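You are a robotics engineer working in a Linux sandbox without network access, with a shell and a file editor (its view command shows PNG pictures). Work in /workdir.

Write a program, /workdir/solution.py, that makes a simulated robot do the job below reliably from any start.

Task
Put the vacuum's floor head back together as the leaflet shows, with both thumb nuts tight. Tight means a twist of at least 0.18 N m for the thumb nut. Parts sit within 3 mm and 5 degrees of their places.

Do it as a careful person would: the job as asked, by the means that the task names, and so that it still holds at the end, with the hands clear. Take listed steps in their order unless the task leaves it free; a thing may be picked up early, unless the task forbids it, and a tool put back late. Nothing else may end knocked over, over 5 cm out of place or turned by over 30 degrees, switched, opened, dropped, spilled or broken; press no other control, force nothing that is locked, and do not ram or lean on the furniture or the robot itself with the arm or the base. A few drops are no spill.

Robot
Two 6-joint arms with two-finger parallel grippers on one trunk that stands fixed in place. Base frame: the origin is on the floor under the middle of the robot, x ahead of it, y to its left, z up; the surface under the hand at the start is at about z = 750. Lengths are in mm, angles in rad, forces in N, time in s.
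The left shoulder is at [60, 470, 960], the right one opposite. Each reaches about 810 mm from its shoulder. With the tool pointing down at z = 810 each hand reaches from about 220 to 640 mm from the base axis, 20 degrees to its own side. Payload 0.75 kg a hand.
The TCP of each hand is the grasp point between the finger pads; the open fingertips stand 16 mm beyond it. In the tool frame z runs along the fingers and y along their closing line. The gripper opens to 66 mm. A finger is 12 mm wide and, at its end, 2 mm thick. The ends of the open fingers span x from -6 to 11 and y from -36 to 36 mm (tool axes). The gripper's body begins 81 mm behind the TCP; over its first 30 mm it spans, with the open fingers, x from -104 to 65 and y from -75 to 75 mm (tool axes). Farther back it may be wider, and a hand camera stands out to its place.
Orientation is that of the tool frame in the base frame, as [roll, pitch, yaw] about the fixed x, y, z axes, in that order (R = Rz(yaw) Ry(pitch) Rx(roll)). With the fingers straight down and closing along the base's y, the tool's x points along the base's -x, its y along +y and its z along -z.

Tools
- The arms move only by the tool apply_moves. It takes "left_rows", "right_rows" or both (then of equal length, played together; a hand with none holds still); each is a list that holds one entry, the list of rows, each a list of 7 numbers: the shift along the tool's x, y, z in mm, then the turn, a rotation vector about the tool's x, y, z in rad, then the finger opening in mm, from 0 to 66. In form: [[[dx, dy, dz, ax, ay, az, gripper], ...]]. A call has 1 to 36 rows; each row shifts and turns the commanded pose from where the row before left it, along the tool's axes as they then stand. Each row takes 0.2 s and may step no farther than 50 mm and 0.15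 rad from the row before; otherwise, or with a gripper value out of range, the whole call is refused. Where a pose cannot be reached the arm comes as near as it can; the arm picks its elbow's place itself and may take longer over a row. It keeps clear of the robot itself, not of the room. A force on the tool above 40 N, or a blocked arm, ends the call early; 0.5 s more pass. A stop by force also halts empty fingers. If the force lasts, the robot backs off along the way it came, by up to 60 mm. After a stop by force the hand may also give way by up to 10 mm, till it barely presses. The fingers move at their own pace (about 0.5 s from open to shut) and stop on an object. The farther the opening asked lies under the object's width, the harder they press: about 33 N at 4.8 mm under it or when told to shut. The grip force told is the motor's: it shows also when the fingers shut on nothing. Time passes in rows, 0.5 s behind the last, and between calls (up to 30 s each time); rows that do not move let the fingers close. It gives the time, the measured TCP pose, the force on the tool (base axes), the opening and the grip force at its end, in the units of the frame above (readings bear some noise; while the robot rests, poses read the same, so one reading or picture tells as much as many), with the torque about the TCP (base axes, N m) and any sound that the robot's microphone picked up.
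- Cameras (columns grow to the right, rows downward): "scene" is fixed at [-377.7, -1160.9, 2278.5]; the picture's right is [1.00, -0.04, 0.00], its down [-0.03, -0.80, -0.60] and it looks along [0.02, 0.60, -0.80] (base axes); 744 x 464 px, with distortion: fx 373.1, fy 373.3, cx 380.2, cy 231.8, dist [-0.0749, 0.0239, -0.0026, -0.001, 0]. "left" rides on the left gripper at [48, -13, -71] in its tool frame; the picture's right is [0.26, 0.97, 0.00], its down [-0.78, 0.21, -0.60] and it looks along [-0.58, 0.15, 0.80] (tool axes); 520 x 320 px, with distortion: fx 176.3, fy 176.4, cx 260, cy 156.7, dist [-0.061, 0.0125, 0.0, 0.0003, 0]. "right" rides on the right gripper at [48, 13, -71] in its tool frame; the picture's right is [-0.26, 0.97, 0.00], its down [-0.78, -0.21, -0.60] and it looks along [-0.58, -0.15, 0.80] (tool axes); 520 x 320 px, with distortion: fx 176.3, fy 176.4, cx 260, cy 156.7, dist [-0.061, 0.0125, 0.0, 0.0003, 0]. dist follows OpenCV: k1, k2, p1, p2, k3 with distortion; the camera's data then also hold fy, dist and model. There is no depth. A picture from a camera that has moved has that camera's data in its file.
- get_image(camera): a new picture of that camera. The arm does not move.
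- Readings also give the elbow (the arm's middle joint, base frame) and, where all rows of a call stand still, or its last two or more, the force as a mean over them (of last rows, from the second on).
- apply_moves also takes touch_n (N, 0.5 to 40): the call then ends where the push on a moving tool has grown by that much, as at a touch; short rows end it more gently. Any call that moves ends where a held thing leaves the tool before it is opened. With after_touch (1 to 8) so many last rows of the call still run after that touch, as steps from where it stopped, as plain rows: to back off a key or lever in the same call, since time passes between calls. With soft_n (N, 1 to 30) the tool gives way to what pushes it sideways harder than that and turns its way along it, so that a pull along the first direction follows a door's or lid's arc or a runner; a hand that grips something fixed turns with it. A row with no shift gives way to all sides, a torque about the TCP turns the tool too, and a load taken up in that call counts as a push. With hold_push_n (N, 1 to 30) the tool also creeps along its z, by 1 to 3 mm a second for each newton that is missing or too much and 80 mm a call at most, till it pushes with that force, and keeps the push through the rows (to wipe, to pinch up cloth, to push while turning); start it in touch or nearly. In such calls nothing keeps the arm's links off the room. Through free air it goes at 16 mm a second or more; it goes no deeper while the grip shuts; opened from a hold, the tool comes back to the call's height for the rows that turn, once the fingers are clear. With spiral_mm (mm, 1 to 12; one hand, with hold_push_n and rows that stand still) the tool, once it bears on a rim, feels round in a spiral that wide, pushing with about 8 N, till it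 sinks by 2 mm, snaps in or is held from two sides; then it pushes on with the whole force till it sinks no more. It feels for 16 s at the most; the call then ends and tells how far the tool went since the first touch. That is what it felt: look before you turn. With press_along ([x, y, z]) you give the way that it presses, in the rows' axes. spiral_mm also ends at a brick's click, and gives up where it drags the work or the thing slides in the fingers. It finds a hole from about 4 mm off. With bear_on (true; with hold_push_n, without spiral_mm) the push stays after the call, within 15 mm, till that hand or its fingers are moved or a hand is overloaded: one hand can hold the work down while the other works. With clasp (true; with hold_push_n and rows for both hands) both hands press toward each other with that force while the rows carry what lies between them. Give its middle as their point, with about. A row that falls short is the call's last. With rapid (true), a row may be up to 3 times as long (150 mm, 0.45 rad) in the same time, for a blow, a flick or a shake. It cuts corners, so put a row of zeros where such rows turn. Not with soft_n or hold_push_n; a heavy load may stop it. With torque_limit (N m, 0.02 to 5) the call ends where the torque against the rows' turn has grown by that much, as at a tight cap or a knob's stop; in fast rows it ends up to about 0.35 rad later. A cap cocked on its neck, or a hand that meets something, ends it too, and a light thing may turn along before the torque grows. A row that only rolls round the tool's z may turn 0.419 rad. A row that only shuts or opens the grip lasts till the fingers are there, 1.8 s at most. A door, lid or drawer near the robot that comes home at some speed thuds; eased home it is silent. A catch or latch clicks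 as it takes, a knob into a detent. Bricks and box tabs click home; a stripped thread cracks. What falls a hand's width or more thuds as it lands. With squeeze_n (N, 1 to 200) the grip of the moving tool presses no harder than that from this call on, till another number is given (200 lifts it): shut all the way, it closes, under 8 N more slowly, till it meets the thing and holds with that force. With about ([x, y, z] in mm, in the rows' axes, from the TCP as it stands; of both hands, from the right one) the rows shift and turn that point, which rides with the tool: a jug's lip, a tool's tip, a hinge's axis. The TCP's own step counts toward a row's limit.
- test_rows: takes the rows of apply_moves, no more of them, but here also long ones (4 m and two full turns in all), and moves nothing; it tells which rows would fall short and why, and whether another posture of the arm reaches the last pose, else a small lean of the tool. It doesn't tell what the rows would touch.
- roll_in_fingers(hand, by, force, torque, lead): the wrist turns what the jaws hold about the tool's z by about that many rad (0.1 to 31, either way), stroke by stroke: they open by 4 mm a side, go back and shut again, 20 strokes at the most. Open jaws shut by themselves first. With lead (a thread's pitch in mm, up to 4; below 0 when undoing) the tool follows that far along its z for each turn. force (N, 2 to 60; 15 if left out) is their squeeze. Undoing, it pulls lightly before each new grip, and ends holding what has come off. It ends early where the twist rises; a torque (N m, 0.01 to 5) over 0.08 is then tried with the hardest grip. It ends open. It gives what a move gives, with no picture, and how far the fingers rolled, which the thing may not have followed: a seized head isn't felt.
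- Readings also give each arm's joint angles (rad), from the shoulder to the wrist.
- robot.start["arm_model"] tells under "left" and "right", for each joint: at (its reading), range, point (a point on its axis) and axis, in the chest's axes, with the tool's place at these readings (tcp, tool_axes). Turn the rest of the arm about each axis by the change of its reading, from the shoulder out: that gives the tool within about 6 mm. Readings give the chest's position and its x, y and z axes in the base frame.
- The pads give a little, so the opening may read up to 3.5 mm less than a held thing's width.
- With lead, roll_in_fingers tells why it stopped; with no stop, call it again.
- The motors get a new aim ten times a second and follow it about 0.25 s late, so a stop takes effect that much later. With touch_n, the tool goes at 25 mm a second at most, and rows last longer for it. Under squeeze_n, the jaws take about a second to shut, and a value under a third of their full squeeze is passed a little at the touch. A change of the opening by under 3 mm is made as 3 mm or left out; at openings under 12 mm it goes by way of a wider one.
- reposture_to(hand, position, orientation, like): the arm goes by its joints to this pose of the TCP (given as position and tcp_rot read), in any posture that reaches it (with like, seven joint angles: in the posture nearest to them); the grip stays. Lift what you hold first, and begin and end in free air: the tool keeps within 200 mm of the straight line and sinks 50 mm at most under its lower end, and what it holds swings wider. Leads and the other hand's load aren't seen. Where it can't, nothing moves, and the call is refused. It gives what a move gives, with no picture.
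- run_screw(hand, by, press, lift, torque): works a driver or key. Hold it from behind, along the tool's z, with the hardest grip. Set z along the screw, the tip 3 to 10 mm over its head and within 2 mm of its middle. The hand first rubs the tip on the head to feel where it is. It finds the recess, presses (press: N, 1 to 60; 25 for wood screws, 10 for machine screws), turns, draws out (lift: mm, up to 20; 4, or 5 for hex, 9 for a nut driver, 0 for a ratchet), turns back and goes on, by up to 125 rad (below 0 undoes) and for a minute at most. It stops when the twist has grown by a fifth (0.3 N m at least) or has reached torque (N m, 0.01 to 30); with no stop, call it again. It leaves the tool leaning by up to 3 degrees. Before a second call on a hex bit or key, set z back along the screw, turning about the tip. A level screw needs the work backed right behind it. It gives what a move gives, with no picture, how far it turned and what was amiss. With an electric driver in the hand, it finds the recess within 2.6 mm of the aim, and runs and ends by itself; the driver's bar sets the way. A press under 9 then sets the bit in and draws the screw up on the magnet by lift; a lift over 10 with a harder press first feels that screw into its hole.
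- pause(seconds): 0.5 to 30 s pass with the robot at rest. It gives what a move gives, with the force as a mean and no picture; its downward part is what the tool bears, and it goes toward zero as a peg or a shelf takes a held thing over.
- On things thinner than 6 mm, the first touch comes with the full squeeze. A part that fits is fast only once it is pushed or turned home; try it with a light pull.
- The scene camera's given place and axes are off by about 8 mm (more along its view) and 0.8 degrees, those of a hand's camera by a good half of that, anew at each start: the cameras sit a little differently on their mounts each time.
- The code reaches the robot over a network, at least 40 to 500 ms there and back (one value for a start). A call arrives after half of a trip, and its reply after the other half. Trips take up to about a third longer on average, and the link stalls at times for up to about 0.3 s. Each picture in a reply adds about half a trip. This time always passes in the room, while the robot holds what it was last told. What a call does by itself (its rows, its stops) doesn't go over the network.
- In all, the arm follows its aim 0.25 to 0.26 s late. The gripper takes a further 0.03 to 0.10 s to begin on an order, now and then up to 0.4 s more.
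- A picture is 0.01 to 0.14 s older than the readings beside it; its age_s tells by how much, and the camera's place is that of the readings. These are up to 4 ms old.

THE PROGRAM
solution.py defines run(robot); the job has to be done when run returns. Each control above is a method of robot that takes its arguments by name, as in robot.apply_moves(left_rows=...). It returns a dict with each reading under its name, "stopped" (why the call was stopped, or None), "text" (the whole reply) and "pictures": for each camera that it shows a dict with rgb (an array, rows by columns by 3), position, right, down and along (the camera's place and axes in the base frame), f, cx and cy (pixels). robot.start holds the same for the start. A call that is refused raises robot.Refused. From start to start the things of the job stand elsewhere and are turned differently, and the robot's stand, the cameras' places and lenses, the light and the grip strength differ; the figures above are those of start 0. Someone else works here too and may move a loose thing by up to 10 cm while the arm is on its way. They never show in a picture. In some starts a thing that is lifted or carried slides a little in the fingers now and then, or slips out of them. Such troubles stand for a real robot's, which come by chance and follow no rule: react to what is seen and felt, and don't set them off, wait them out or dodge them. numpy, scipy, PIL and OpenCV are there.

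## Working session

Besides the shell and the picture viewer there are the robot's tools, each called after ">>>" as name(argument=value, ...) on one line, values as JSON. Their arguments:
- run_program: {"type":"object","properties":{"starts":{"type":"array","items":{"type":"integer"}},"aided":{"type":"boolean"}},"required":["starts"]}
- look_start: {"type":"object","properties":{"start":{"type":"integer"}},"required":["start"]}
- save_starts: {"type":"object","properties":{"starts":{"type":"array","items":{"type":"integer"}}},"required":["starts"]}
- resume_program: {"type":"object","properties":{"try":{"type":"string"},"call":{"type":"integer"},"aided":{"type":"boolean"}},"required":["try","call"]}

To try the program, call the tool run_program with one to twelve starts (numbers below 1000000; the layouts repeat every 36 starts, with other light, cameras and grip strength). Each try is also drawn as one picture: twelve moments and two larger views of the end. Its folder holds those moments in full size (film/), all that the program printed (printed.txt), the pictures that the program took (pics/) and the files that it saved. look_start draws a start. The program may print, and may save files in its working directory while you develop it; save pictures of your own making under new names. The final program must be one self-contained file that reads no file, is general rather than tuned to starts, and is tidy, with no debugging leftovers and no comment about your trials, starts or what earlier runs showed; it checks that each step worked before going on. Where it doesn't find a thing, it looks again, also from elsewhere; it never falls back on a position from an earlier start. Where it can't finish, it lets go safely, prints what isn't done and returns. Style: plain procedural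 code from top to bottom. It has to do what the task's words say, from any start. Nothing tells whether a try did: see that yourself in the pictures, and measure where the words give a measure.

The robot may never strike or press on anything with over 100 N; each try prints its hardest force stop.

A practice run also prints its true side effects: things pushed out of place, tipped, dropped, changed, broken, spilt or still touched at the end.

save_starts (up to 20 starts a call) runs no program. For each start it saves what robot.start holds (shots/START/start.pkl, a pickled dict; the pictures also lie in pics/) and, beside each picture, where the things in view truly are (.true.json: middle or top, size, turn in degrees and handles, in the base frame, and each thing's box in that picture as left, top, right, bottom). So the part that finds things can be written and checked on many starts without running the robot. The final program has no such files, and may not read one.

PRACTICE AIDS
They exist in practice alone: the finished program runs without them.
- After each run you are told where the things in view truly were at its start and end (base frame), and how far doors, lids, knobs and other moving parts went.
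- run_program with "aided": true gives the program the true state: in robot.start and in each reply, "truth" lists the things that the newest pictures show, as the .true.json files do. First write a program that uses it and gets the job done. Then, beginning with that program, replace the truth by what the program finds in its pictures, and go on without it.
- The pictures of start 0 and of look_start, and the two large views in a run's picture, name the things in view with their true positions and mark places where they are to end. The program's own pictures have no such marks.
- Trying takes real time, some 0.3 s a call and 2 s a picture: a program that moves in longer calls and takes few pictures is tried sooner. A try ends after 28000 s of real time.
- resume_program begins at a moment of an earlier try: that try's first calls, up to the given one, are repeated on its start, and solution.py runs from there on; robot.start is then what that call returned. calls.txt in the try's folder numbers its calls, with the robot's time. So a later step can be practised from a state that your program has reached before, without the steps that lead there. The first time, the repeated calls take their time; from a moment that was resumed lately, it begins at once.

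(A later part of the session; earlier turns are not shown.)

>>> run_program(starts=[148,149,150,151,152,153,154,155,156,157,158,159])

```text
start 148: the program ran to its end; ended at 1429 s after 674 calls; force stops 0; side effects: none; picture: runs/056_start148/film.png
truly, at the start (base frame, mm): bearing block middle [346.0, 14.0, 777.0], turned 178.0 degrees; small wheel middle [369.0, -382.0, 779.0], turned 124.0 degrees; bearing block middle [313.0, 188.0, 777.0], turned 29.0 degrees; small wheel middle [347.0, -99.0, 779.0], turned 139.0 degrees; brush roller middle [435.0, 286.0, 775.0], turned -47.0 degrees; sole plate middle [530.0, -245.0, 774.0], turned -90.0 degrees; thumb nut middle [432.0, -207.0, 765.0], turned -180.0 degrees; thumb nut middle [379.0, -309.0, 765.0], turned -61.0 degrees; floor head housing middle [484.0, 50.0, 781.0], turned -90.0 degrees; vacuum repair board middle [485.0, 50.0, 764.0], turned -90.0 degrees
truly, at the end (base frame, mm): bearing block middle [411.0, -61.0, 781.0], turned 88.0 degrees; small wheel middle [471.0, -45.0, 785.0], turned 87.0 degrees; bearing block middle [421.0, 171.0, 781.0], turned 88.0 degrees; small wheel middle [479.0, 151.0, 785.0], turned -92.0 degrees; brush roller middle [416.0, 55.0, 783.0], turned -92.0 degrees; sole plate middle [447.0, 55.0, 796.0], turned -93.0 degrees; thumb nut middle [478.0, 105.0, 798.0], turned -166.0 degrees; thumb nut middle [473.0, 1.0, 798.0], turned -71.0 degrees; floor head housing middle [476.0, 53.0, 781.0], turned -92.0 degrees; vacuum repair board middle [476.0, 52.0, 764.0], turned -92.0 degrees
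[674] The floor head is together and both nuts are tight.

start 149: the program ran to its end; ended at 1686 s after 889 calls; force stops 0; side effects: none; picture: runs/056_start149/film.png
truly, at the start (base frame, mm): bearing block middle [331.0, 259.0, 777.0], turned 29.0 degrees; small wheel middle [624.0, -260.0, 779.0], turned 165.0 degrees; bearing block middle [334.0, 101.0, 777.0], turned 29.0 degrees; small wheel middle [411.0, -172.0, 779.0], turned 33.0 degrees; brush roller middle [519.0, 425.0, 775.0], turned 134.0 degrees; sole plate middle [530.0, -245.0, 774.0], turned -90.0 degrees; thumb nut middle [300.0, -347.0, 765.0], turned 138.0 degrees; thumb nut middle [289.0, -285.0, 761.0], turned 151.0 degrees; floor head housing middle [484.0, 50.0, 781.0], turned -90.0 degrees; vacuum repair board middle [485.0, 50.0, 764.0], turned -90.0 degrees
truly, at the end (base frame, mm): bearing block middle [426.0, 174.0, 781.0], turned 87.0 degrees; small wheel middle [606.0, -262.0, 779.0], turned 162.0 degrees; bearing block middle [415.0, -59.0, 781.0], turned -92.0 degrees; small wheel middle [397.0, -162.0, 779.0], turned 31.0 degrees; sole plate middle [514.0, -240.0, 774.0], turned -93.0 degrees; thumb nut middle [280.0, -332.0, 765.0], turned 136.0 degrees; thumb nut middle [339.0, -297.0, 765.0], turned 65.0 degrees; floor head housing middle [481.0, 55.0, 781.0], turned -93.0 degrees; vacuum repair board middle [481.0, 56.0, 764.0], turned -93.0 degrees
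[209] Mishap: the left arm was stopped: stopped in row 4 (left hand): the held thing left the tool; the commanded pose is now the measured one.
[300] Mishap: a roller is nowhere to be seen.
[391] Mishap: a roller is nowhere to be seen.
[482] Mishap: a roller is nowhere to be seen.
[573] Mishap: a roller is nowhere to be seen.
[664] Mishap: a roller is nowhere to be seen.
[755] Mishap: a roller is nowhere to be seen.
[846] Mishap: a roller is nowhere to be seen.
[846] == s2 False 846 clock 1596 cpu 90
[889] Not done: fitting the roller, fitting the left wheel, fitting the right wheel, fitting the plate, fitting the left nut, fitting the right nut.

start 150: the program ran to its end; ended at 1556 s after 689 calls; force stops 0; side effects: none; picture: runs/056_start150/film.png
truly, at the start (base frame, mm): bearing block middle [388.0, 339.0, 777.0], turned 164.0 degrees; small wheel middle [397.0, 88.0, 779.0], turned 155.0 degrees; bearing block middle [408.0, 406.0, 777.0], turned -176.0 degrees; small wheel middle [477.0, -290.0, 779.0], turned -13.0 degrees; brush roller middle [579.0, 298.0, 775.0], turned -50.0 degrees; sole plate middle [580.0, -245.0, 774.0], turned -90.0 degrees; thumb nut middle [335.0, -303.0, 759.0], turned 66.0 degrees; thumb nut middle [451.0, -367.0, 765.0], turned -31.0 degrees; floor head housing middle [533.0, 50.0, 781.0], turned -90.0 degrees
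truly, at the end (base frame, mm): bearing block middle [471.0, -62.0, 781.0], turned 91.0 degrees; small wheel middle [528.0, 152.0, 785.0], turned -89.0 degrees; bearing block middle [467.0, 170.0, 781.0], turned -90.0 degrees; small wheel middle [530.0, -43.0, 785.0], turned -89.0 degrees; brush roller middle [469.0, 54.0, 783.0], turned -89.0 degrees; sole plate middle [501.0, 56.0, 796.0], turned -89.0 degrees; thumb nut middle [528.0, 107.0, 798.0], turned 161.0 degrees; thumb nut middle [530.0, 3.0, 798.0], turned -16.0 degrees; floor head housing middle [530.0, 55.0, 781.0], turned -89.0 degrees
truly, parts that move: brown carton front bottom flap turns from 90 (shut) to 0 (open) degrees: 0.1 at the start, 0.1 to 0.1 on the way, 0.1 at the end
[490] Mishap: the left arm was stopped: stopped in row 5 (left hand): the held thing left the tool; the commanded pose is now the measured one.
[689] The floor head is together and both nuts are tight.

start 151: the program ran to its end; ended at 1504 s after 660 calls; force stops 0; side effects: none; picture: runs/056_start151/film.png
truly, at the start (base frame, mm): bearing block middle [305.0, 268.0, 777.0], turned 28.0 degrees; small wheel middle [343.0, -163.0, 779.0], turned -93.0 degrees; bearing block middle [316.0, -16.0, 777.0], turned 124.0 degrees; small wheel middle [313.0, -399.0, 779.0], turned -134.0 degrees; brush roller middle [525.0, 320.0, 775.0], turned 62.0 degrees; sole plate middle [600.0, -341.0, 766.0], turned -88.0 degrees; thumb nut middle [619.0, -184.0, 765.0], turned 15.0 degrees; thumb nut middle [338.0, -217.0, 765.0], turned 163.0 degrees; floor head housing middle [484.0, -50.0, 781.0], turned -90.0 degrees; vacuum repair board middle [485.0, -50.0, 764.0], turned -90.0 degrees
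truly, at the end (base frame, mm): bearing block middle [408.0, 56.0, 781.0], turned 93.0 degrees; small wheel middle [468.0, 41.0, 785.0], turned -86.0 degrees; bearing block middle [419.0, -176.0, 781.0], turned 93.0 degrees; small wheel middle [479.0, -154.0, 785.0], turned -87.0 degrees; brush roller middle [414.0, -58.0, 783.0], turned -87.0 degrees; sole plate middle [445.0, -57.0, 796.0], turned -87.0 degrees; thumb nut middle [471.0, -5.0, 798.0], turned -88.0 degrees; thumb nut middle [476.0, -109.0, 798.0], turned 143.0 degrees; floor head housing middle [474.0, -57.0, 781.0], turned -87.0 degrees; vacuum repair board middle [475.0, -56.0, 764.0], turned -87.0 degrees
[660] The floor head is together and both nuts are tight.

start 152: the program ran to its end; ended at 1600 s after 658 calls; force stops 0; side effects: none; picture: runs/056_start152/film.png
truly, at the start (base frame, mm): bearing block middle [366.0, 327.0, 777.0], turned 132.0 degrees; small wheel middle [318.0, 24.0, 779.0], turned -115.0 degrees; bearing block middle [304.0, 347.0, 777.0], turned -151.0 degrees; small wheel middle [306.0, -287.0, 779.0], turned -164.0 degrees; brush roller middle [567.0, 378.0, 775.0], turned 70.0 degrees; sole plate middle [530.0, -245.0, 774.0], turned -90.0 degrees; thumb nut middle [371.0, -204.0, 765.0], turned -167.0 degrees; thumb nut middle [286.0, -162.0, 760.0], turned -131.0 degrees; floor head housing middle [484.0, 50.0, 781.0], turned -90.0 degrees; vacuum repair board middle [485.0, 50.0, 764.0], turned -90.0 degrees
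truly, at the end (base frame, mm): bearing block middle [421.0, -59.0, 781.0], turned -91.0 degrees; small wheel middle [486.0, 154.0, 785.0], turned -92.0 degrees; bearing block middle [426.0, 173.0, 781.0], turned -91.0 degrees; small wheel middle [481.0, -42.0, 785.0], turned 89.0 degrees; brush roller middle [424.0, 58.0, 783.0], turned -91.0 degrees; sole plate middle [456.0, 58.0, 796.0], turned -91.0 degrees; thumb nut middle [483.0, 4.0, 798.0], turned 153.0 degrees; thumb nut middle [485.0, 108.0, 798.0], turned -6.0 degrees; floor head housing middle [484.0, 56.0, 781.0], turned -91.0 degrees; vacuum repair board middle [485.0, 55.0, 764.0], turned -91.0 degrees
[658] The floor head is together and both nuts are tight.

start 153: the program ran to its end; ended at 1300 s after 578 calls; force stops 0; side effects: none; picture: runs/056_start153/film.png
truly, at the start (base frame, mm): bearing block middle [302.0, 108.0, 777.0], turned 93.0 degrees; small wheel middle [399.0, -111.0, 779.0], turned -175.0 degrees; bearing block middle [303.0, 265.0, 777.0], turned -102.0 degrees; small wheel middle [314.0, -300.0, 779.0], turned 66.0 degrees; brush roller middle [550.0, 408.0, 775.0], turned 97.0 degrees; sole plate middle [530.0, -245.0, 774.0], turned -90.0 degrees; thumb nut middle [399.0, -377.0, 765.0], turned -113.0 degrees; thumb nut middle [431.0, -164.0, 765.0], turned 54.0 degrees; floor head housing middle [484.0, 50.0, 781.0], turned -90.0 degrees; vacuum repair board middle [485.0, 50.0, 764.0], turned -90.0 degrees
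truly, at the end (base frame, mm): bearing block middle [423.0, -70.0, 781.0], turned 93.0 degrees; small wheel middle [472.0, 147.0, 785.0], turned -87.0 degrees; bearing block middle [411.0, 162.0, 781.0], turned -87.0 degrees; small wheel middle [482.0, -49.0, 785.0], turned 93.0 degrees; brush roller middle [417.0, 47.0, 783.0], turned 93.0 degrees; sole plate middle [448.0, 47.0, 796.0], turned -87.0 degrees; thumb nut middle [479.0, -3.0, 798.0], turned -81.0 degrees; thumb nut middle [474.0, 101.0, 798.0], turned 86.0 degrees; floor head housing middle [477.0, 49.0, 781.0], turned -87.0 degrees; vacuum repair board middle [478.0, 48.0, 764.0], turned -87.0 degrees
[578] The floor head is together and both nuts are tight.

start 154: the program ran to its end; ended at 1198 s after 610 calls; force stops 0; side effects: none; picture: runs/056_start154/film.png
truly, at the start (base frame, mm): bearing block middle [359.0, 286.0, 777.0], turned -168.0 degrees; small wheel middle [309.0, -390.0, 779.0], turned -117.0 degrees; bearing block middle [310.0, 78.0, 777.0], turned 147.0 degrees; small wheel middle [356.0, -455.0, 779.0], turned -1.0 degrees; brush roller middle [380.0, 295.0, 775.0], turned 102.0 degrees; sole plate middle [530.0, -345.0, 774.0], turned -90.0 degrees; thumb nut middle [621.0, -208.0, 765.0], turned 9.0 degrees; thumb nut middle [616.0, -157.0, 765.0], turned 29.0 degrees; floor head housing middle [484.0, -50.0, 781.0], turned -90.0 degrees; vacuum repair board middle [485.0, -50.0, 764.0], turned -90.0 degrees
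truly, at the end (base frame, mm): bearing block middle [418.0, 69.0, 781.0], turned 88.0 degrees; small wheel middle [477.0, 49.0, 785.0], turned 87.0 degrees; bearing block middle [407.0, -162.0, 781.0], turned 88.0 degrees; small wheel middle [468.0, -148.0, 785.0], turned -92.0 degrees; brush roller middle [412.0, -46.0, 783.0], turned 87.0 degrees; sole plate middle [444.0, -48.0, 796.0], turned -92.0 degrees; thumb nut middle [470.0, -101.0, 798.0], turned 14.0 degrees; thumb nut middle [474.0, 3.0, 798.0], turned 65.0 degrees; floor head housing middle [473.0, -49.0, 781.0], turned -92.0 degrees; vacuum repair board middle [473.0, -48.0, 764.0], turned -92.0 degrees
[610] The floor head is together and both nuts are tight.

start 155: the program ran to its end; ended at 1427 s after 665 calls; force stops 0; side effects: none; picture: runs/056_start155/film.png
truly, at the start (base frame, mm): bearing block middle [321.0, -33.0, 777.0], turned 57.0 degrees; small wheel middle [425.0, -118.0, 779.0], turned -28.0 degrees; bearing block middle [342.0, 64.0, 777.0], turned 11.0 degrees; small wheel middle [615.0, -42.0, 779.0], turned -173.0 degrees; brush roller middle [430.0, 401.0, 775.0], turned -118.0 degrees; sole plate middle [530.0, -245.0, 774.0], turned -90.0 degrees; thumb nut middle [289.0, -228.0, 762.0], turned 115.0 degrees; thumb nut middle [375.0, -378.0, 765.0], turned -147.0 degrees; floor head housing middle [483.0, 50.0, 781.0], turned -90.0 degrees; vacuum repair board middle [485.0, 50.0, 764.0], turned -90.0 degrees
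truly, at the end (base frame, mm): bearing block middle [415.0, -66.0, 781.0], turned -92.0 degrees; small wheel middle [475.0, -49.0, 785.0], turned -91.0 degrees; bearing block middle [421.0, 166.0, 781.0], turned 88.0 degrees; small wheel middle [481.0, 147.0, 785.0], turned -92.0 degrees; brush roller middle [418.0, 50.0, 783.0], turned 88.0 degrees; sole plate middle [449.0, 50.0, 796.0], turned -92.0 degrees; thumb nut middle [480.0, 101.0, 798.0], turned 99.0 degrees; thumb nut middle [477.0, -3.0, 798.0], turned -95.0 degrees; floor head housing middle [479.0, 49.0, 781.0], turned -92.0 degrees; vacuum repair board middle [479.0, 48.0, 764.0], turned -92.0 degrees
[333] Mishap: the left arm was stopped: out of reach.
[665] The floor head is together and both nuts are tight.

start 156: the program ran to its end; ended at 1185 s after 573 calls; force stops 0; side effects: none; picture: runs/056_start156/film.png
truly, at the start (base frame, mm): bearing block middle [357.0, 337.0, 777.0], turned 61.0 degrees; small wheel middle [341.0, 140.0, 779.0], turned -123.0 degrees; bearing block middle [313.0, 197.0, 777.0], turned -72.0 degrees; small wheel middle [394.0, -88.0, 779.0], turned -122.0 degrees; brush roller middle [538.0, 452.0, 775.0], turned -173.0 degrees; sole plate middle [617.0, -257.0, 769.0], turned -10.0 degrees; thumb nut middle [355.0, -222.0, 765.0], turned -15.0 degrees; thumb nut middle [396.0, -143.0, 765.0], turned -20.0 degrees; floor head housing middle [484.0, 100.0, 781.0], turned -90.0 degrees; vacuum repair board middle [485.0, 100.0, 764.0], turned -90.0 degrees
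truly, at the end (base frame, mm): bearing block middle [421.0, 217.0, 781.0], turned 90.0 degrees; small wheel middle [480.0, 199.0, 785.0], turned -90.0 degrees; bearing block middle [420.0, -15.0, 781.0], turned -90.0 degrees; small wheel middle [480.0, 4.0, 785.0], turned 90.0 degrees; brush roller middle [420.0, 100.0, 783.0], turned 90.0 degrees; sole plate middle [452.0, 101.0, 796.0], turned -91.0 degrees; thumb nut middle [480.0, 49.0, 798.0], turned -31.0 degrees; thumb nut middle [480.0, 153.0, 798.0], turned 83.0 degrees; floor head housing middle [480.0, 101.0, 781.0], turned -90.0 degrees; vacuum repair board middle [481.0, 100.0, 764.0], turned -90.0 degrees
truly, parts that move: brown carton front bottom flap turns from 90 (shut) to 0 (open) degrees: 0.1 at the start, 0.1 to 0.1 on the way, 0.1 at the end
[573] The floor head is together and both nuts are tight.

start 157: the program ran to its end; ended at 1408 s after 651 calls; force stops 0; side effects: none; picture: runs/056_start157/film.png
truly, at the start (base frame, mm): bearing block middle [321.0, 227.0, 777.0], turned 107.0 degrees; small wheel middle [433.0, -138.0, 779.0], turned 176.0 degrees; bearing block middle [363.0, 122.0, 777.0], turned -180.0 degrees; small wheel middle [417.0, -313.0, 779.0], turned 0.0 degrees; brush roller middle [583.0, 351.0, 775.0], turned -156.0 degrees; sole plate middle [530.0, -245.0, 774.0], turned -90.0 degrees; thumb nut middle [330.0, -396.0, 761.0], turned 163.0 degrees; thumb nut middle [304.0, -98.0, 765.0], turned 82.0 degrees; floor head housing middle [484.0, 50.0, 781.0], turned -90.0 degrees; vacuum repair board middle [485.0, 50.0, 764.0], turned -90.0 degrees
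truly, at the end (base frame, mm): bearing block middle [429.0, 174.0, 781.0], turned 90.0 degrees; small wheel middle [489.0, 156.0, 785.0], turned -91.0 degrees; bearing block middle [428.0, -58.0, 781.0], turned 90.0 degrees; small wheel middle [488.0, -40.0, 785.0], turned -90.0 degrees; brush roller middle [429.0, 60.0, 783.0], turned 90.0 degrees; sole plate middle [460.0, 59.0, 796.0], turned -90.0 degrees; thumb nut middle [489.0, 6.0, 798.0], turned -44.0 degrees; thumb nut middle [489.0, 110.0, 798.0], turned 54.0 degrees; floor head housing middle [489.0, 58.0, 781.0], turned -90.0 degrees; vacuum repair board middle [490.0, 57.0, 764.0], turned -90.0 degrees
[444] Mishap: the left arm was stopped: stopped in row 5 (left hand): the held thing left the tool; the commanded pose is now the measured one.
[651] The floor head is together and both nuts are tight.

start 158: the program ran to its end; ended at 1591 s after 712 calls; force stops 0; side effects: none; picture: runs/056_start158/film.png
truly, at the start (base frame, mm): bearing block middle [346.0, 176.0, 777.0], turned 82.0 degrees; small wheel middle [387.0, -381.0, 779.0], turned 153.0 degrees; bearing block middle [392.0, 240.0, 777.0], turned -177.0 degrees; small wheel middle [373.0, -29.0, 779.0], turned 179.0 degrees; brush roller middle [667.0, 386.0, 775.0], turned 106.0 degrees; sole plate middle [580.0, -245.0, 774.0], turned -90.0 degrees; thumb nut middle [468.0, -144.0, 765.0], turned 108.0 degrees; thumb nut middle [686.0, -183.0, 765.0], turned -128.0 degrees; floor head housing middle [534.0, 50.0, 781.0], turned -90.0 degrees; vacuum repair board middle [535.0, 50.0, 764.0], turned -90.0 degrees
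truly, at the end (base frame, mm): bearing block middle [470.0, -64.0, 781.0], turned -90.0 degrees; small wheel middle [530.0, -47.0, 785.0], turned 90.0 degrees; bearing block middle [470.0, 168.0, 781.0], turned -90.0 degrees; small wheel middle [530.0, 149.0, 785.0], turned -90.0 degrees; brush roller middle [470.0, 50.0, 783.0], turned 90.0 degrees; sole plate middle [501.0, 52.0, 796.0], turned -90.0 degrees; thumb nut middle [531.0, 104.0, 798.0], turned -173.0 degrees; thumb nut middle [530.0, 0.0, 798.0], turned -162.0 degrees; floor head housing middle [531.0, 52.0, 781.0], turned -90.0 degrees
[712] The floor head is together and both nuts are tight.

start 159: the program ran to its end; ended at 1360 s after 622 calls; force stops 0; side effects: none; picture: runs/056_start159/film.png
truly, at the start (base frame, mm): bearing block middle [348.0, 2.0, 777.0], turned -127.0 degrees; small wheel middle [425.0, -340.0, 779.0], turned -9.0 degrees; bearing block middle [303.0, 176.0, 777.0], turned 27.0 degrees; small wheel middle [380.0, -468.0, 779.0], turned -83.0 degrees; brush roller middle [561.0, 275.0, 775.0], turned 131.0 degrees; sole plate middle [530.0, -345.0, 774.0], turned -90.0 degrees; thumb nut middle [341.0, -324.0, 765.0], turned 75.0 degrees; thumb nut middle [306.0, -167.0, 765.0], turned 80.0 degrees; floor head housing middle [484.0, -50.0, 781.0], turned -90.0 degrees; vacuum repair board middle [485.0, -50.0, 764.0], turned -90.0 degrees
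truly, at the end (base frame, mm): bearing block middle [406.0, -164.0, 781.0], turned 87.0 degrees; small wheel middle [478.0, 46.0, 785.0], turned 87.0 degrees; bearing block middle [420.0, 68.0, 781.0], turned 87.0 degrees; small wheel middle [467.0, -148.0, 785.0], turned -93.0 degrees; brush roller middle [413.0, -48.0, 783.0], turned 87.0 degrees; sole plate middle [445.0, -49.0, 796.0], turned -93.0 degrees; thumb nut middle [470.0, -103.0, 798.0], turned 112.0 degrees; thumb nut middle [476.0, 1.0, 798.0], turned 87.0 degrees; floor head housing middle [474.0, -51.0, 781.0], turned -93.0 degrees; vacuum repair board middle [474.0, -50.0, 764.0], turned -93.0 degrees
[622] The floor head is together and both nuts are tight.
```

```bash
cd /workdir; ls; wc -l src/*; cat runs/056_start149/printed.txt | tail -60
```

```text
base.py
c008.pkl
c008b.pkl
data
dev.py
dims.py
dv.py
e1.py
e2.py
e3.py
e4.py
e5.py
e6.py
ed.py
f1.pkl
f1.py
final.py
grid0.py
lay.py
mdl0.py
mk
mkfinal.py
mkr
mont.py
o1.txt
o2.txt
old
pics
pl.py
plot.py
r0.py
r1.py
r2.py
rp.py
runs
shots
sol.py
solution.py
src
start0
sv.py
t10.py
t11.py
t12.py
t13.py
t14.py
t15.py
t16.py
t17.py
t18.py
t19.py
t2.py
t20.py
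t21.py
t22.py
t23.py
t24.py
t25.py
t26.py
t27.py
t28.py
t29.py
t3.py
t30.py
t31.py
t32.py
t33.py
t34.py
t35.py
t36.py
t37.py
t38.py
t39.py
t4.py
t40.py
t41.py
t42.py
t43.py
t5.py
t6.py
t7.py
t8.py
t9.py
tab.py
tr.py
x1.py
x2.py
x3.py
x4.py
x5.py
x6.py
x7.py
x8.py
x9.py
xl.py
xs.py
  183 src/a_geom.py
  163 src/b_move.py
  324 src/c_cam.py
  166 src/d_model.py
  106 src/e_find.py
  183 src/f_detect.py
  200 src/g_plan.py
  320 src/h_hand.py
   60 src/hook.py
  103 src/i_board.py
  193 src/j_run.py
 2001 total
[209] Mishap: the left arm was stopped: stopped in row 4 (left hand): the held thing left the tool; the commanded pose is now the measured one.
[300] Mishap: a roller is nowhere to be seen.
[391] Mishap: a roller is nowhere to be seen.
[482] Mishap: a roller is nowhere to be seen.
[573] Mishap: a roller is nowhere to be seen.
[664] Mishap: a roller is nowhere to be seen.
[755] Mishap: a roller is nowhere to be seen.
[846] Mishap: a roller is nowhere to be seen.
[846] == s2 False 846 clock 1596 cpu 90
[889] Not done: fitting the roller, fitting the left wheel, fitting the right wheel, fitting the plate, fitting the left nut, fitting the right nut.
```

View /workdir/runs/056_start149/film.png

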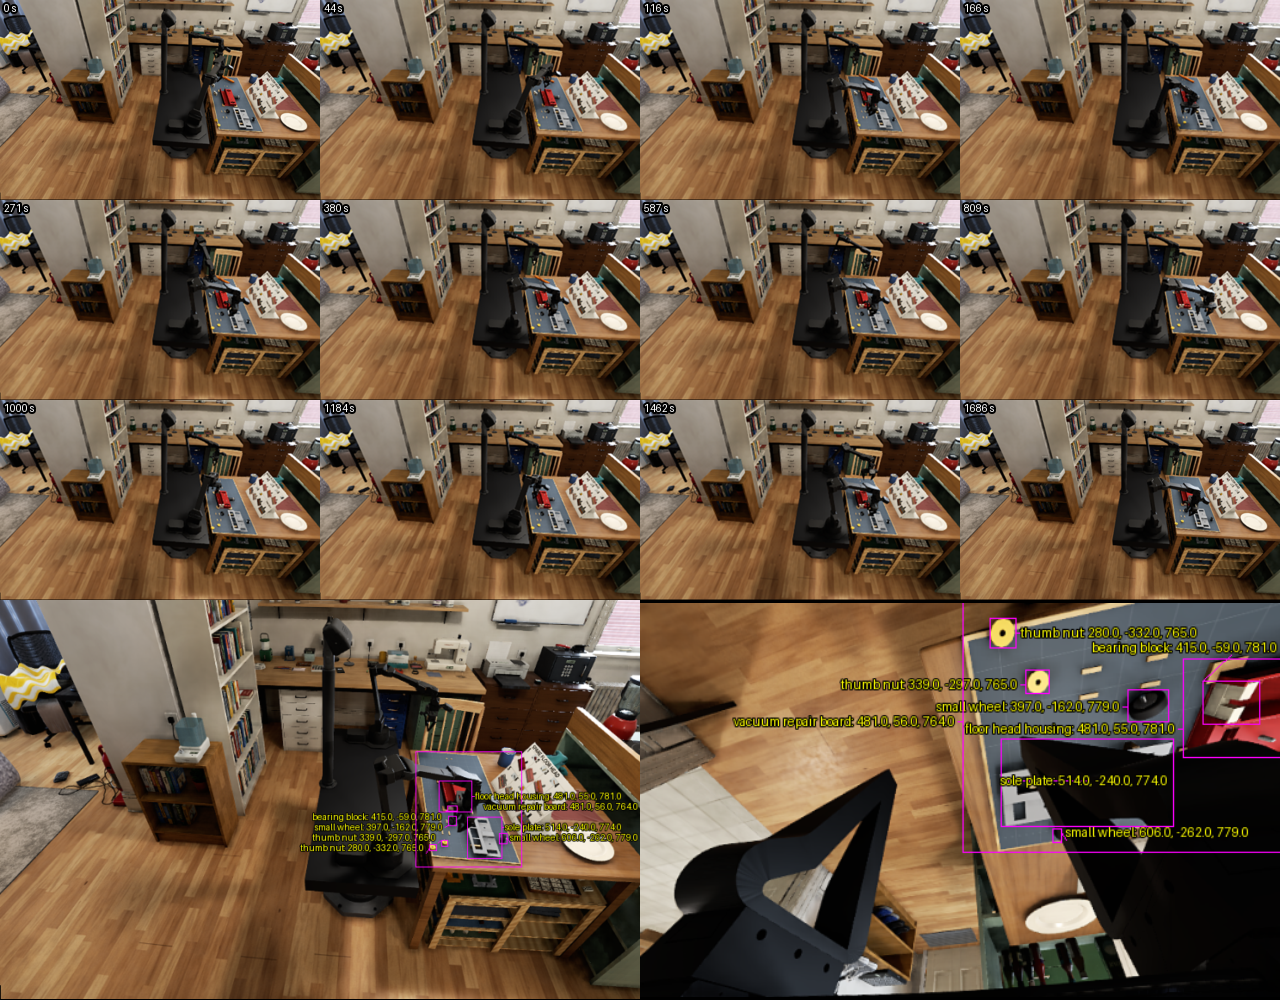

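```bash
cd /workdir; sed -n 195,235p runs/056_start149/calls.txt | cut -c1-200; ls runs/056_start149/pics | head -150 | tr '\n' ' '; grep -n "^\[20[0-9]\]\|^\[2[1-9][0-9]\]" runs/056_start149/trace.txt | cut -c1-220 | head -50
```

```text
195 380.2 s apply_moves
196 383.6 s apply_moves
197 385.0 s apply_moves
198 385.0 s get_image
199 386.7 s apply_moves
200 388.2 s apply_moves
201 389.8 s apply_moves
202 391.3 s apply_moves
203 392.5 s apply_moves
204 393.9 s apply_moves
205 395.2 s apply_moves
206 396.8 s apply_moves
207 398.8 s apply_moves
208 398.8 s get_image
209 400.7 s apply_moves
210 401.9 s apply_moves
211 403.0 s apply_moves
212 404.4 s apply_moves
213 406.4 s apply_moves
214 409.5 s apply_moves
215 409.6 s get_image
216 415.2 s apply_moves
217 415.3 s get_image
218 423.1 s apply_moves
219 423.9 s apply_moves
220 423.9 s get_image
221 429.8 s apply_moves
222 430.0 s get_image
223 432.0 s apply_moves
224 432.1 s get_image
225 434.9 s apply_moves
226 435.0 s get_image
227 437.0 s apply_moves
228 437.1 s get_image
229 444.2 s apply_moves
230 444.2 s get_image
231 446.3 s apply_moves
232 446.4 s get_image
233 448.8 s apply_moves
234 448.9 s get_image
235 452.8 s apply_moves
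000_left.json 000_left.png 000_right.json 000_right.png 000_scene.json 000_scene.png 004_left.json 004_left.png 006_left.json 006_left.png 009_left.json 009_left.png 011_left.json 011_left.png 014_left.json 014_left.png 016_left.json 016_left.png 020_right.json 020_right.png 023_right.json 023_right.png 026_right.json 026_right.png 028_right.json 028_right.png 031_right.json 031_right.png 033_right.json 033_right.png 035_right.json 035_right.png 038_right.json 038_right.png 040_right.json 040_right.png 042_right.json 042_right.png 045_right.json 045_right.png 047_right.json 047_right.png 049_right.json 049_right.png 054_left.json 054_left.png 056_left.json 056_left.png 059_left.json 059_left.png 061_left.json 061_left.png 064_left.json 064_left.png 066_left.json 066_left.png 068_left.json 068_left.png 073_right.json 073_right.png 082_right.json 082_right.png 086_right.json 086_right.png 103_right.json 103_right.png 106_right.json 106_right.png 110_right.json 110_right.png 133_right.json 133_right.png 135_right.json 135_right.png 137_right.json 137_right.png 139_right.json 139_right.png 142_right.json 142_right.png 144_right.json 144_right.png 146_right.json 146_right.png 148_right.json 148_right.png 152_left.json 152_left.png 154_left.json 154_left.png 156_left.json 156_left.png 158_left.json 158_left.png 161_left.json 161_left.png 163_left.json 163_left.png 165_left.json 165_left.png 168_left.json 168_left.png 176_left.json 176_left.png 179_left.json 179_left.png 185_left.json 185_left.png 192_left.json 192_left.png 194_left.json 194_left.png 199_right.json 199_right.png 211_right.json 211_right.png 214_right.json 214_right.png 218_right.json 218_right.png 225_right.json 225_right.png 227_right.json 227_right.png 232_left.json 232_left.png 242_left.json 242_left.png 250_left.json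 250_left.png 252_left.json 252_left.png 256_left.json 256_left.png 258_left.json 258_left.png 260_left.json 260_left.png 262_left.json 262_left.png 264_left.json 264_left.png 266_left.json 266_left.png 269_left.json 269_left.png 271_left.json 271_left.png 274_right.json 274_right.png 62:[206] took roller left True [-0.2  0.7 -0.2] [  1. -12.  -2.] width 30.6
63:[208]    held roller [ 0.2  0.2 -0.7] [-2. -3. -1.] 0.82 108
67:[220] ends 22.8 1.65
68:[249]    refit plate [-0.1  0.1 -0.1] [ 0.  0. -0.] 0.90 3247
69:[249]    refit nut [ 0.1  0.1 -0. ] [-1. -2.  0.] 0.83 215
70:[249]    refit nut [ 0.   0.1 -0. ] [-12.   8.  -0.] 0.84 230
71:[249]    refit wheel [ 0.   0.1 -0.1] [-1. -3.  2.] 0.73 496
72:[249]    refit wheel [0.1 0.2 0.1] [-3.  4. -7.] 0.65 481
73:[249] ends -29.0 2.60
```

```bash
cd /workdir; cat src/a_geom.py src/b_move.py
```

```text
"""Puts the vacuum's floor head together: bearing blocks, brush roller, wheels, sole plate, thumb nuts.

All places are in the board's frame: its origin is the middle of the mat, x points away from the
robot, z up. The hand cameras find themselves from the mat's printed grid, which also calibrates
the arms. Parts are found by colour and measured by fitting their edges. Lengths are in mm.
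"""
from types import SimpleNamespace

import cv2
import numpy as np
import scipy.fft
from scipy.ndimage import binary_fill_holes
from scipy.optimize import least_squares
from scipy.spatial import ConvexHull
from scipy.spatial.transform import Rotation

S = SimpleNamespace()  # what the program knows as it runs
HANDS = ("left", "right")
SIDE = {"left": 1, "right": -1}
OTHER = {"left": "right", "right": "left"}
X, Y, Z = np.eye(3)


class Trouble(Exception):
    """A step cannot be finished."""


# ---------------------------------------------------------------- poses (4 x 4 matrices)

def turn(vector):
    return cv2.Rodrigues(np.array(vector, float))[0]


def turn_of(R):
    return Rotation.from_matrix(R[:3, :3]).as_rotvec()


def pose(place=(0, 0, 0), R=np.eye(3)):
    T = np.eye(4)
    T[:3, :3], T[:3, 3] = R[:3, :3], place
    return T


def flat(x, y, z=0, yaw=0):
    return pose((x, y, z), turn(yaw * Z))


def inv(T):
    return pose(-T[:3, :3].T @ T[:3, 3], T[:3, :3].T)


def carry(T, points):
    return np.asarray(points, float) @ T[:3, :3].T + T[:3, 3]


def nudge(T, step):
    """T shifted by step[:3] and turned about its own origin by step[3:], in the outer axes."""
    return pose(T[:3, 3] + step[:3], turn(step[3:]) @ T[:3, :3])


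def gap(A, B):
    """The step that nudges A onto B."""
    return np.r_[B[:3, 3] - A[:3, 3], turn_of(B[:3, :3] @ A[:3, :3].T)]


def shifted(T, by):
    return pose(T[:3, 3] + by, T)


def backed(T, by):
    """T drawn back along its own z."""
    return shifted(T, -by * T[:3, 2])


def norm(v):
    return np.linalg.norm(v, axis=-1)


def unit(v):
    return v / np.maximum(norm(v), 1e-9)[..., None]


def ramp(values, zero, one):
    return np.clip((values - zero) / (one - zero), 0, 1)


def wrap(angle, period=2 * np.pi):
    return (angle + period / 2) % period - period / 2


def heading(v):
    return np.arctan2(v[1], v[0])


# ---------------------------------------------------------------- the arms

SHOULDER = {hand: np.array([60., 470 * SIDE[hand], 960]) for hand in HANDS}
UPPER_ARM, FOREARM, WRIST = np.array([59.55, 0, 300]), 300., 199.75
TIP = pose((3.5, 0, 16))  # the middle between the fingertips, in the tool's frame
DOWN = np.diag([-1., 1, -1])
LOWEST = np.array([-2.6, -1.6, .36, -1.9, .25, -3.0])
HIGHEST = np.array([2.6, 1.17, 2.9, 1.9, 2.15, 3.0])
FRICTION = np.array([4.3, 12.5, 7.5, 2.5, 2.5, 4.5]) / 1000  # by how much a moving joint trails its command
STIFFNESS = np.array([73, 265, 230, 50, 100, 20]) * 1000  # N mm for each rad


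def forward(hand, q):
    """The TCP's pose in the base frame at the joint angles q."""
    waist = turn(q[0] * Z)
    forearm = waist @ turn((q[1] + q[2] - np.pi / 2) * Y)
    wrist = SHOULDER[hand] + waist @ turn(q[1] * Y) @ UPPER_ARM + FOREARM * forearm[:, 0]
    R = forearm @ turn(q[3] * X) @ turn(q[4] * Y) @ turn(q[5] * X) @ turn(np.pi / 2 * Y)
    return pose(wrist + WRIST * R[:, 2], R)


def backward(hand, T):
    """The joint angles for a pose of the TCP in the base frame; a stretched arm beyond its reach."""
    d = T[:3, 3] - WRIST * T[:3, 2] - SHOULDER[hand]
    upper, crank = norm(UPPER_ARM), np.arctan2(UPPER_ARM[0], UPPER_ARM[2])
    span = min(max(norm(d), 10), upper + FOREARM - 1e-3)
    waist = heading(d)
    shoulder = (np.arctan2(norm(d[:2]), d[2]) - crank
                - np.arccos((upper ** 2 + span ** 2 - FOREARM ** 2) / (2 * upper * span)))
    elbow = np.pi + crank - np.arccos((upper ** 2 + FOREARM ** 2 - span ** 2) / (2 * upper * FOREARM))
    M = (turn(waist * Z) @ turn((shoulder + elbow - np.pi / 2) * Y)).T @ T[:3, :3] @ turn(-np.pi / 2 * Y)
    return np.array([waist, shoulder, elbow, np.arctan2(M[1, 0], -M[2, 0]),
                     np.arccos(np.clip(M[0, 0], -1, 1)), np.arctan2(M[0, 1], M[0, 2])])


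# S.cal holds the board's x, y, z and yaw in the base frame, then for each hand the errors of its
# six joint readings and of its camera's mount. S.cov is the covariance of all these.
OFFSETS = {"left": slice(4, 10), "right": slice(16, 22)}
MOUNT = {"left": slice(10, 16), "right": slice(22, 28)}


def tip_at(hand, q=None, cal=None):
    """Where the fingertips truly are over the board when the joints read q."""
    q, cal = S.q[hand] if q is None else q, S.cal if cal is None else cal
    return inv(flat(*cal[:4])) @ forward(hand, q + cal[OFFSETS[hand]]) @ TIP


def joints_for(hand, T):
    return backward(hand, flat(*S.cal[:4]) @ T @ inv(TIP)) - S.cal[OFFSETS[hand]]


def in_range(hand, q):
    both = np.array([q, q + S.cal[OFFSETS[hand]]])
    return np.all(both > LOWEST) and np.all(both < HIGHEST)


def clear_of_robot(hand, q):
    """Whether the gripper, taken as two balls, keeps off the robot's stand and the foot of its own arm."""
    balls = carry(forward(hand, q), [(-58, 0, -131), (-4, 0, -68)])
    stand, foot = norm(np.maximum(balls[:, ::2] - [163, 818], 0)), norm(balls - [82, 470 * SIDE[hand], 852]) - 81
    return np.all(np.minimum(stand, foot) > [86, 83])


def reaches(hand, *poses):
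    angles = [joints_for(hand, T) for T in poses]
    return all(in_range(hand, q) for q in angles) and all(clear_of_robot(hand, q) for q in angles)


def strain(hand, T):
    """How awkward a pose is for the arm: 0 at ease, more with a stretched elbow or a wound-up wrist."""
    q = joints_for(hand, T)
    return 8 * max(0, .8 - q[2]) + .1 * abs(q[5]) + 4 * max(0, abs(q[5]) - 2.5) + 4 * max(0, .5 - q[4])


def mount(hand, cal=None):
    """The camera's pose in the frame of the fingertips."""
    return nudge(S.mount[hand], (S.cal if cal is None else cal)[MOUNT[hand]])


def downward(place, yaw=0., lean=(0, 0, 0)):
    """A pose of the fingertips; at yaw 0 they close along y and the camera is on the robot's side."""
    return pose(place, turn(lean) @ turn(yaw * Z) @ DOWN)


def outward(hand, place):
    """The axis about which the tool leans so that its tips reach farther toward place."""
    return np.cross(unit((place - carry(inv(flat(*S.cal[:4])), SHOULDER[hand])) * [1, 1, 0]), Z)


# ---------------------------------------------------------------- moving

def read(reply):
    S.reply = reply
    for hand in HANDS:
        R = Rotation.from_euler("xyz", reply[hand + "_tcp_rot"]).as_matrix()
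        S.q[hand] = backward(hand, pose(reply[hand + "_position"], R))
        S.width[hand] = reply[hand + "_grip_width"]


def send(hand, steps, **options):
    """Plays steps in the tool's axes, a row each; gives why they were cut short, or None."""
    rows = [[*map(float, step), float(S.grip[hand])] for step in steps]
    for first in range(0, len(rows), 36):
        reply = S.robot.apply_moves(**{hand + "_rows": [rows[first:first + 36]]}, **options)
        read(reply)
        if reply["stopped"] or "out of reach" in reply["text"]:
            S.aim[hand] = S.q[hand].copy()
            return reply["stopped"] or "out of reach"
    return None


def play(hand, aims, rest=2, **options):
    """Commands the joint angles in aims, a row each."""
    poses = [forward(hand, q) for q in [S.aim[hand], *aims]]
    steps = [inv(A) @ B for A, B in zip(poses, poses[1:])] + [np.eye(4)] * rest
    stopped = send(hand, [np.r_[T[:3, 3], turn_of(T)] for T in steps], **options)
    if stopped:
        raise Trouble(f"the {hand} arm was stopped: {stopped}")
    if S.held and hand == S.out and S.width[hand] < 4:
        raise Trouble(f"the {S.held.kind} has slipped out of the fingers")
    S.aim[hand] = aims[-1] if len(aims) else S.aim[hand]


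def roll(hand, angle, step=.4, **options):
    """Turns the last joint alone to that angle; gives why it was cut short, or None."""
    by = angle - S.q[hand][5]
    count = int(abs(by) / step) + 1
    stopped = send(hand, [[0, 0, 0, 0, 0, by / count]] * count + [[0] * 6] * 2, **options)
    if not stopped:
        lead = np.r_[(S.aim[hand] - S.q[hand])[:5], by]
        S.aim[hand] = S.q[hand] + np.clip(lead, -FRICTION, FRICTION)
    return stopped


def line(hand, q0, q1, speed):
    """Joint angles, a row apart, that take the wrist along a straight line, easing in and out."""
    A, B = forward(hand, q0), forward(hand, q1)
    wrists = [T[:3, 3] - WRIST * T[:3, 2] for T in (A, B)]
    length = max(norm(B[:3, 3] - A[:3, 3]), norm(wrists[1] - wrists[0]))
    count = int(max(length / (speed * .2), np.abs(q1 - q0).sum() / .4, norm(gap(A, B)[3:]) / .08,
                    abs(q1[5] - q0[5]) / .07)) + 1
    path = []
    for t in np.arange(1, count + 1) / count:
        t -= .4 * np.sin(2 * np.pi * t) / (2 * np.pi)
        axis = unit(A[:3, 2] + t * (B[:3, 2] - A[:3, 2]))
        across = unit(np.cross(axis, A[:3, 0] if abs(axis @ A[:3, 0]) < .9 else A[:3, 1]))
        R = np.c_[across, np.cross(axis, across), axis]
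        q = backward(hand, pose(wrists[0] + t * (wrists[1] - wrists[0]) + WRIST * axis, R))
        path.append(np.r_[q[:5], q0[5] + t * (q1[5] - q0[5])])
    return path


def follow(hand, path, free=True, **options):
    """Takes the joints along path, leading each one by its friction in the way that it moves."""
    lead, at, aims = S.aim[hand] - S.q[hand], S.q[hand], []
    for q in path:
        moves = np.abs(q - at) > .0008
        lead, at = np.where(moves, FRICTION * np.sign(q - at), lead), np.where(moves, q, at)
        aims.append(at + lead)
    play(hand, aims, **options)
    if free:
        S.aim[hand] = S.q[hand] + lead


def glide(hand, *poses, speed=140, **options):
    """Moves the fingertips through the poses in straight lines."""
    if not in_range(hand, joints_for(hand, poses[-1])):
        raise Trouble(f"the {hand} arm cannot reach far enough")
    path = [S.q[hand]]
    for T in poses:
        path += line(hand, path[-1], joints_for(hand, T), speed)
    follow(hand, path[1:], **options)


def slopes(hand, q):
    """How the fingertips shift and turn with each joint."""
    return np.array([gap(tip_at(hand, q), tip_at(hand, q + 1e-4 * e)) / 1e-4 for e in np.eye(6)])


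def creep(hand, place, height_matters=.3):
    """One small shift of the command, chosen so that the joints' friction leaves the tips at place."""
    q, now, lead = S.q[hand], tip_at(hand), S.aim[hand] - S.q[hand]
    J = slopes(hand, q)
    wanted, best = place - now[:3, 3], place - now[:3, 3]
    for spacing in (1, .2):
        shifts = best + spacing * np.mgrid[-8:9, -8:9, -8:9].reshape(3, -1).T
        pull = lead + shifts @ np.linalg.inv(J)[:3]
        motion = (pull - np.clip(pull, -FRICTION, FRICTION)) @ J
        best = shifts[np.argmin((((motion[:, :3] - wanted) * [1, 1, height_matters]) ** 2).sum(1)
                                + (25 * norm(motion[:, 3:])) ** 2 + .004 * norm(shifts - wanted) ** 2)]
    start, shift = forward(hand, S.aim[hand]), turn(S.cal[3] * Z) @ best
    count = int(norm(shift) / 3) + 2
    play(hand, [backward(hand, shifted(start, shift * (i + 1) / count)) for i in range(count)], rest=1)
    moved = S.q[hand] - q
    S.aim[hand] = S.q[hand] + np.where(np.abs(moved) > .003, FRICTION * np.sign(moved),
                                       np.clip(S.aim[hand] - S.q[hand], -FRICTION, FRICTION))


def settle(hand, place, tolerance=.7, height_matters=.3):
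    for _ in range(5):
        if norm((place - tip_at(hand)[:3, 3]) * [1, 1, height_matters]) < tolerance:
            break
        creep(hand, place, height_matters)


def command(hand, aim, step=.012, rest=2):
    """Shifts the command evenly to the joint angles aim, wherever the arm itself gets."""
    count = int(np.abs(aim - S.aim[hand]).max() / step) + 1
    play(hand, list(np.linspace(S.aim[hand], aim, count + 1)[1:]), rest)


def relax(hand):
    """Takes the command back to where the arm is, so that it no longer presses."""
    command(hand, S.q[hand].copy())


def jaws(hand, width, **options):
    S.grip[hand] = width
    play(hand, [], rest=4, **options)
    return S.width[hand]


def raised(hand, T, height):
    """T lifted to at least that height, and shifted toward the shoulder or from it as far as the reach needs."""
    T = shifted(T, Z * max(0, height - T[2, 3]))
    inward = np.cross(outward(hand, T[:3, 3]), Z)
    poses = (shifted(T, by * inward) for by in sorted(range(-40, 121, 4), key=abs))
    return next((near for near in poses if reaches(hand, near)), T)


def travel(hand, T, height=85):
    """Takes the fingertips to T over everything that stands on the board."""
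    if S.out != hand:
        park(OTHER[hand])
        S.out = hand
    now = tip_at(hand)
    if norm(gap(now, T)[:2]) > 25 or norm(gap(now, T)[3:]) > .3:
        start = [raised(hand, now, height)] if now[2, 3] < height - 5 else []
        glide(hand, *start, raised(hand, T, height) if T[2, 3] < height else T)
        if T[2, 3] >= height:
            return
    glide(hand, T, speed=80)


def park(hand):
    """Takes a hand out of the other's way, over its own end of the board."""
    now = tip_at(hand)
    T = inv(flat(*S.cal[:4])) @ downward((330, 400 * SIDE[hand], 960))
    if norm(gap(now, T)[:3]) > 40:
        glide(hand, raised(hand, now, 110), T)
```

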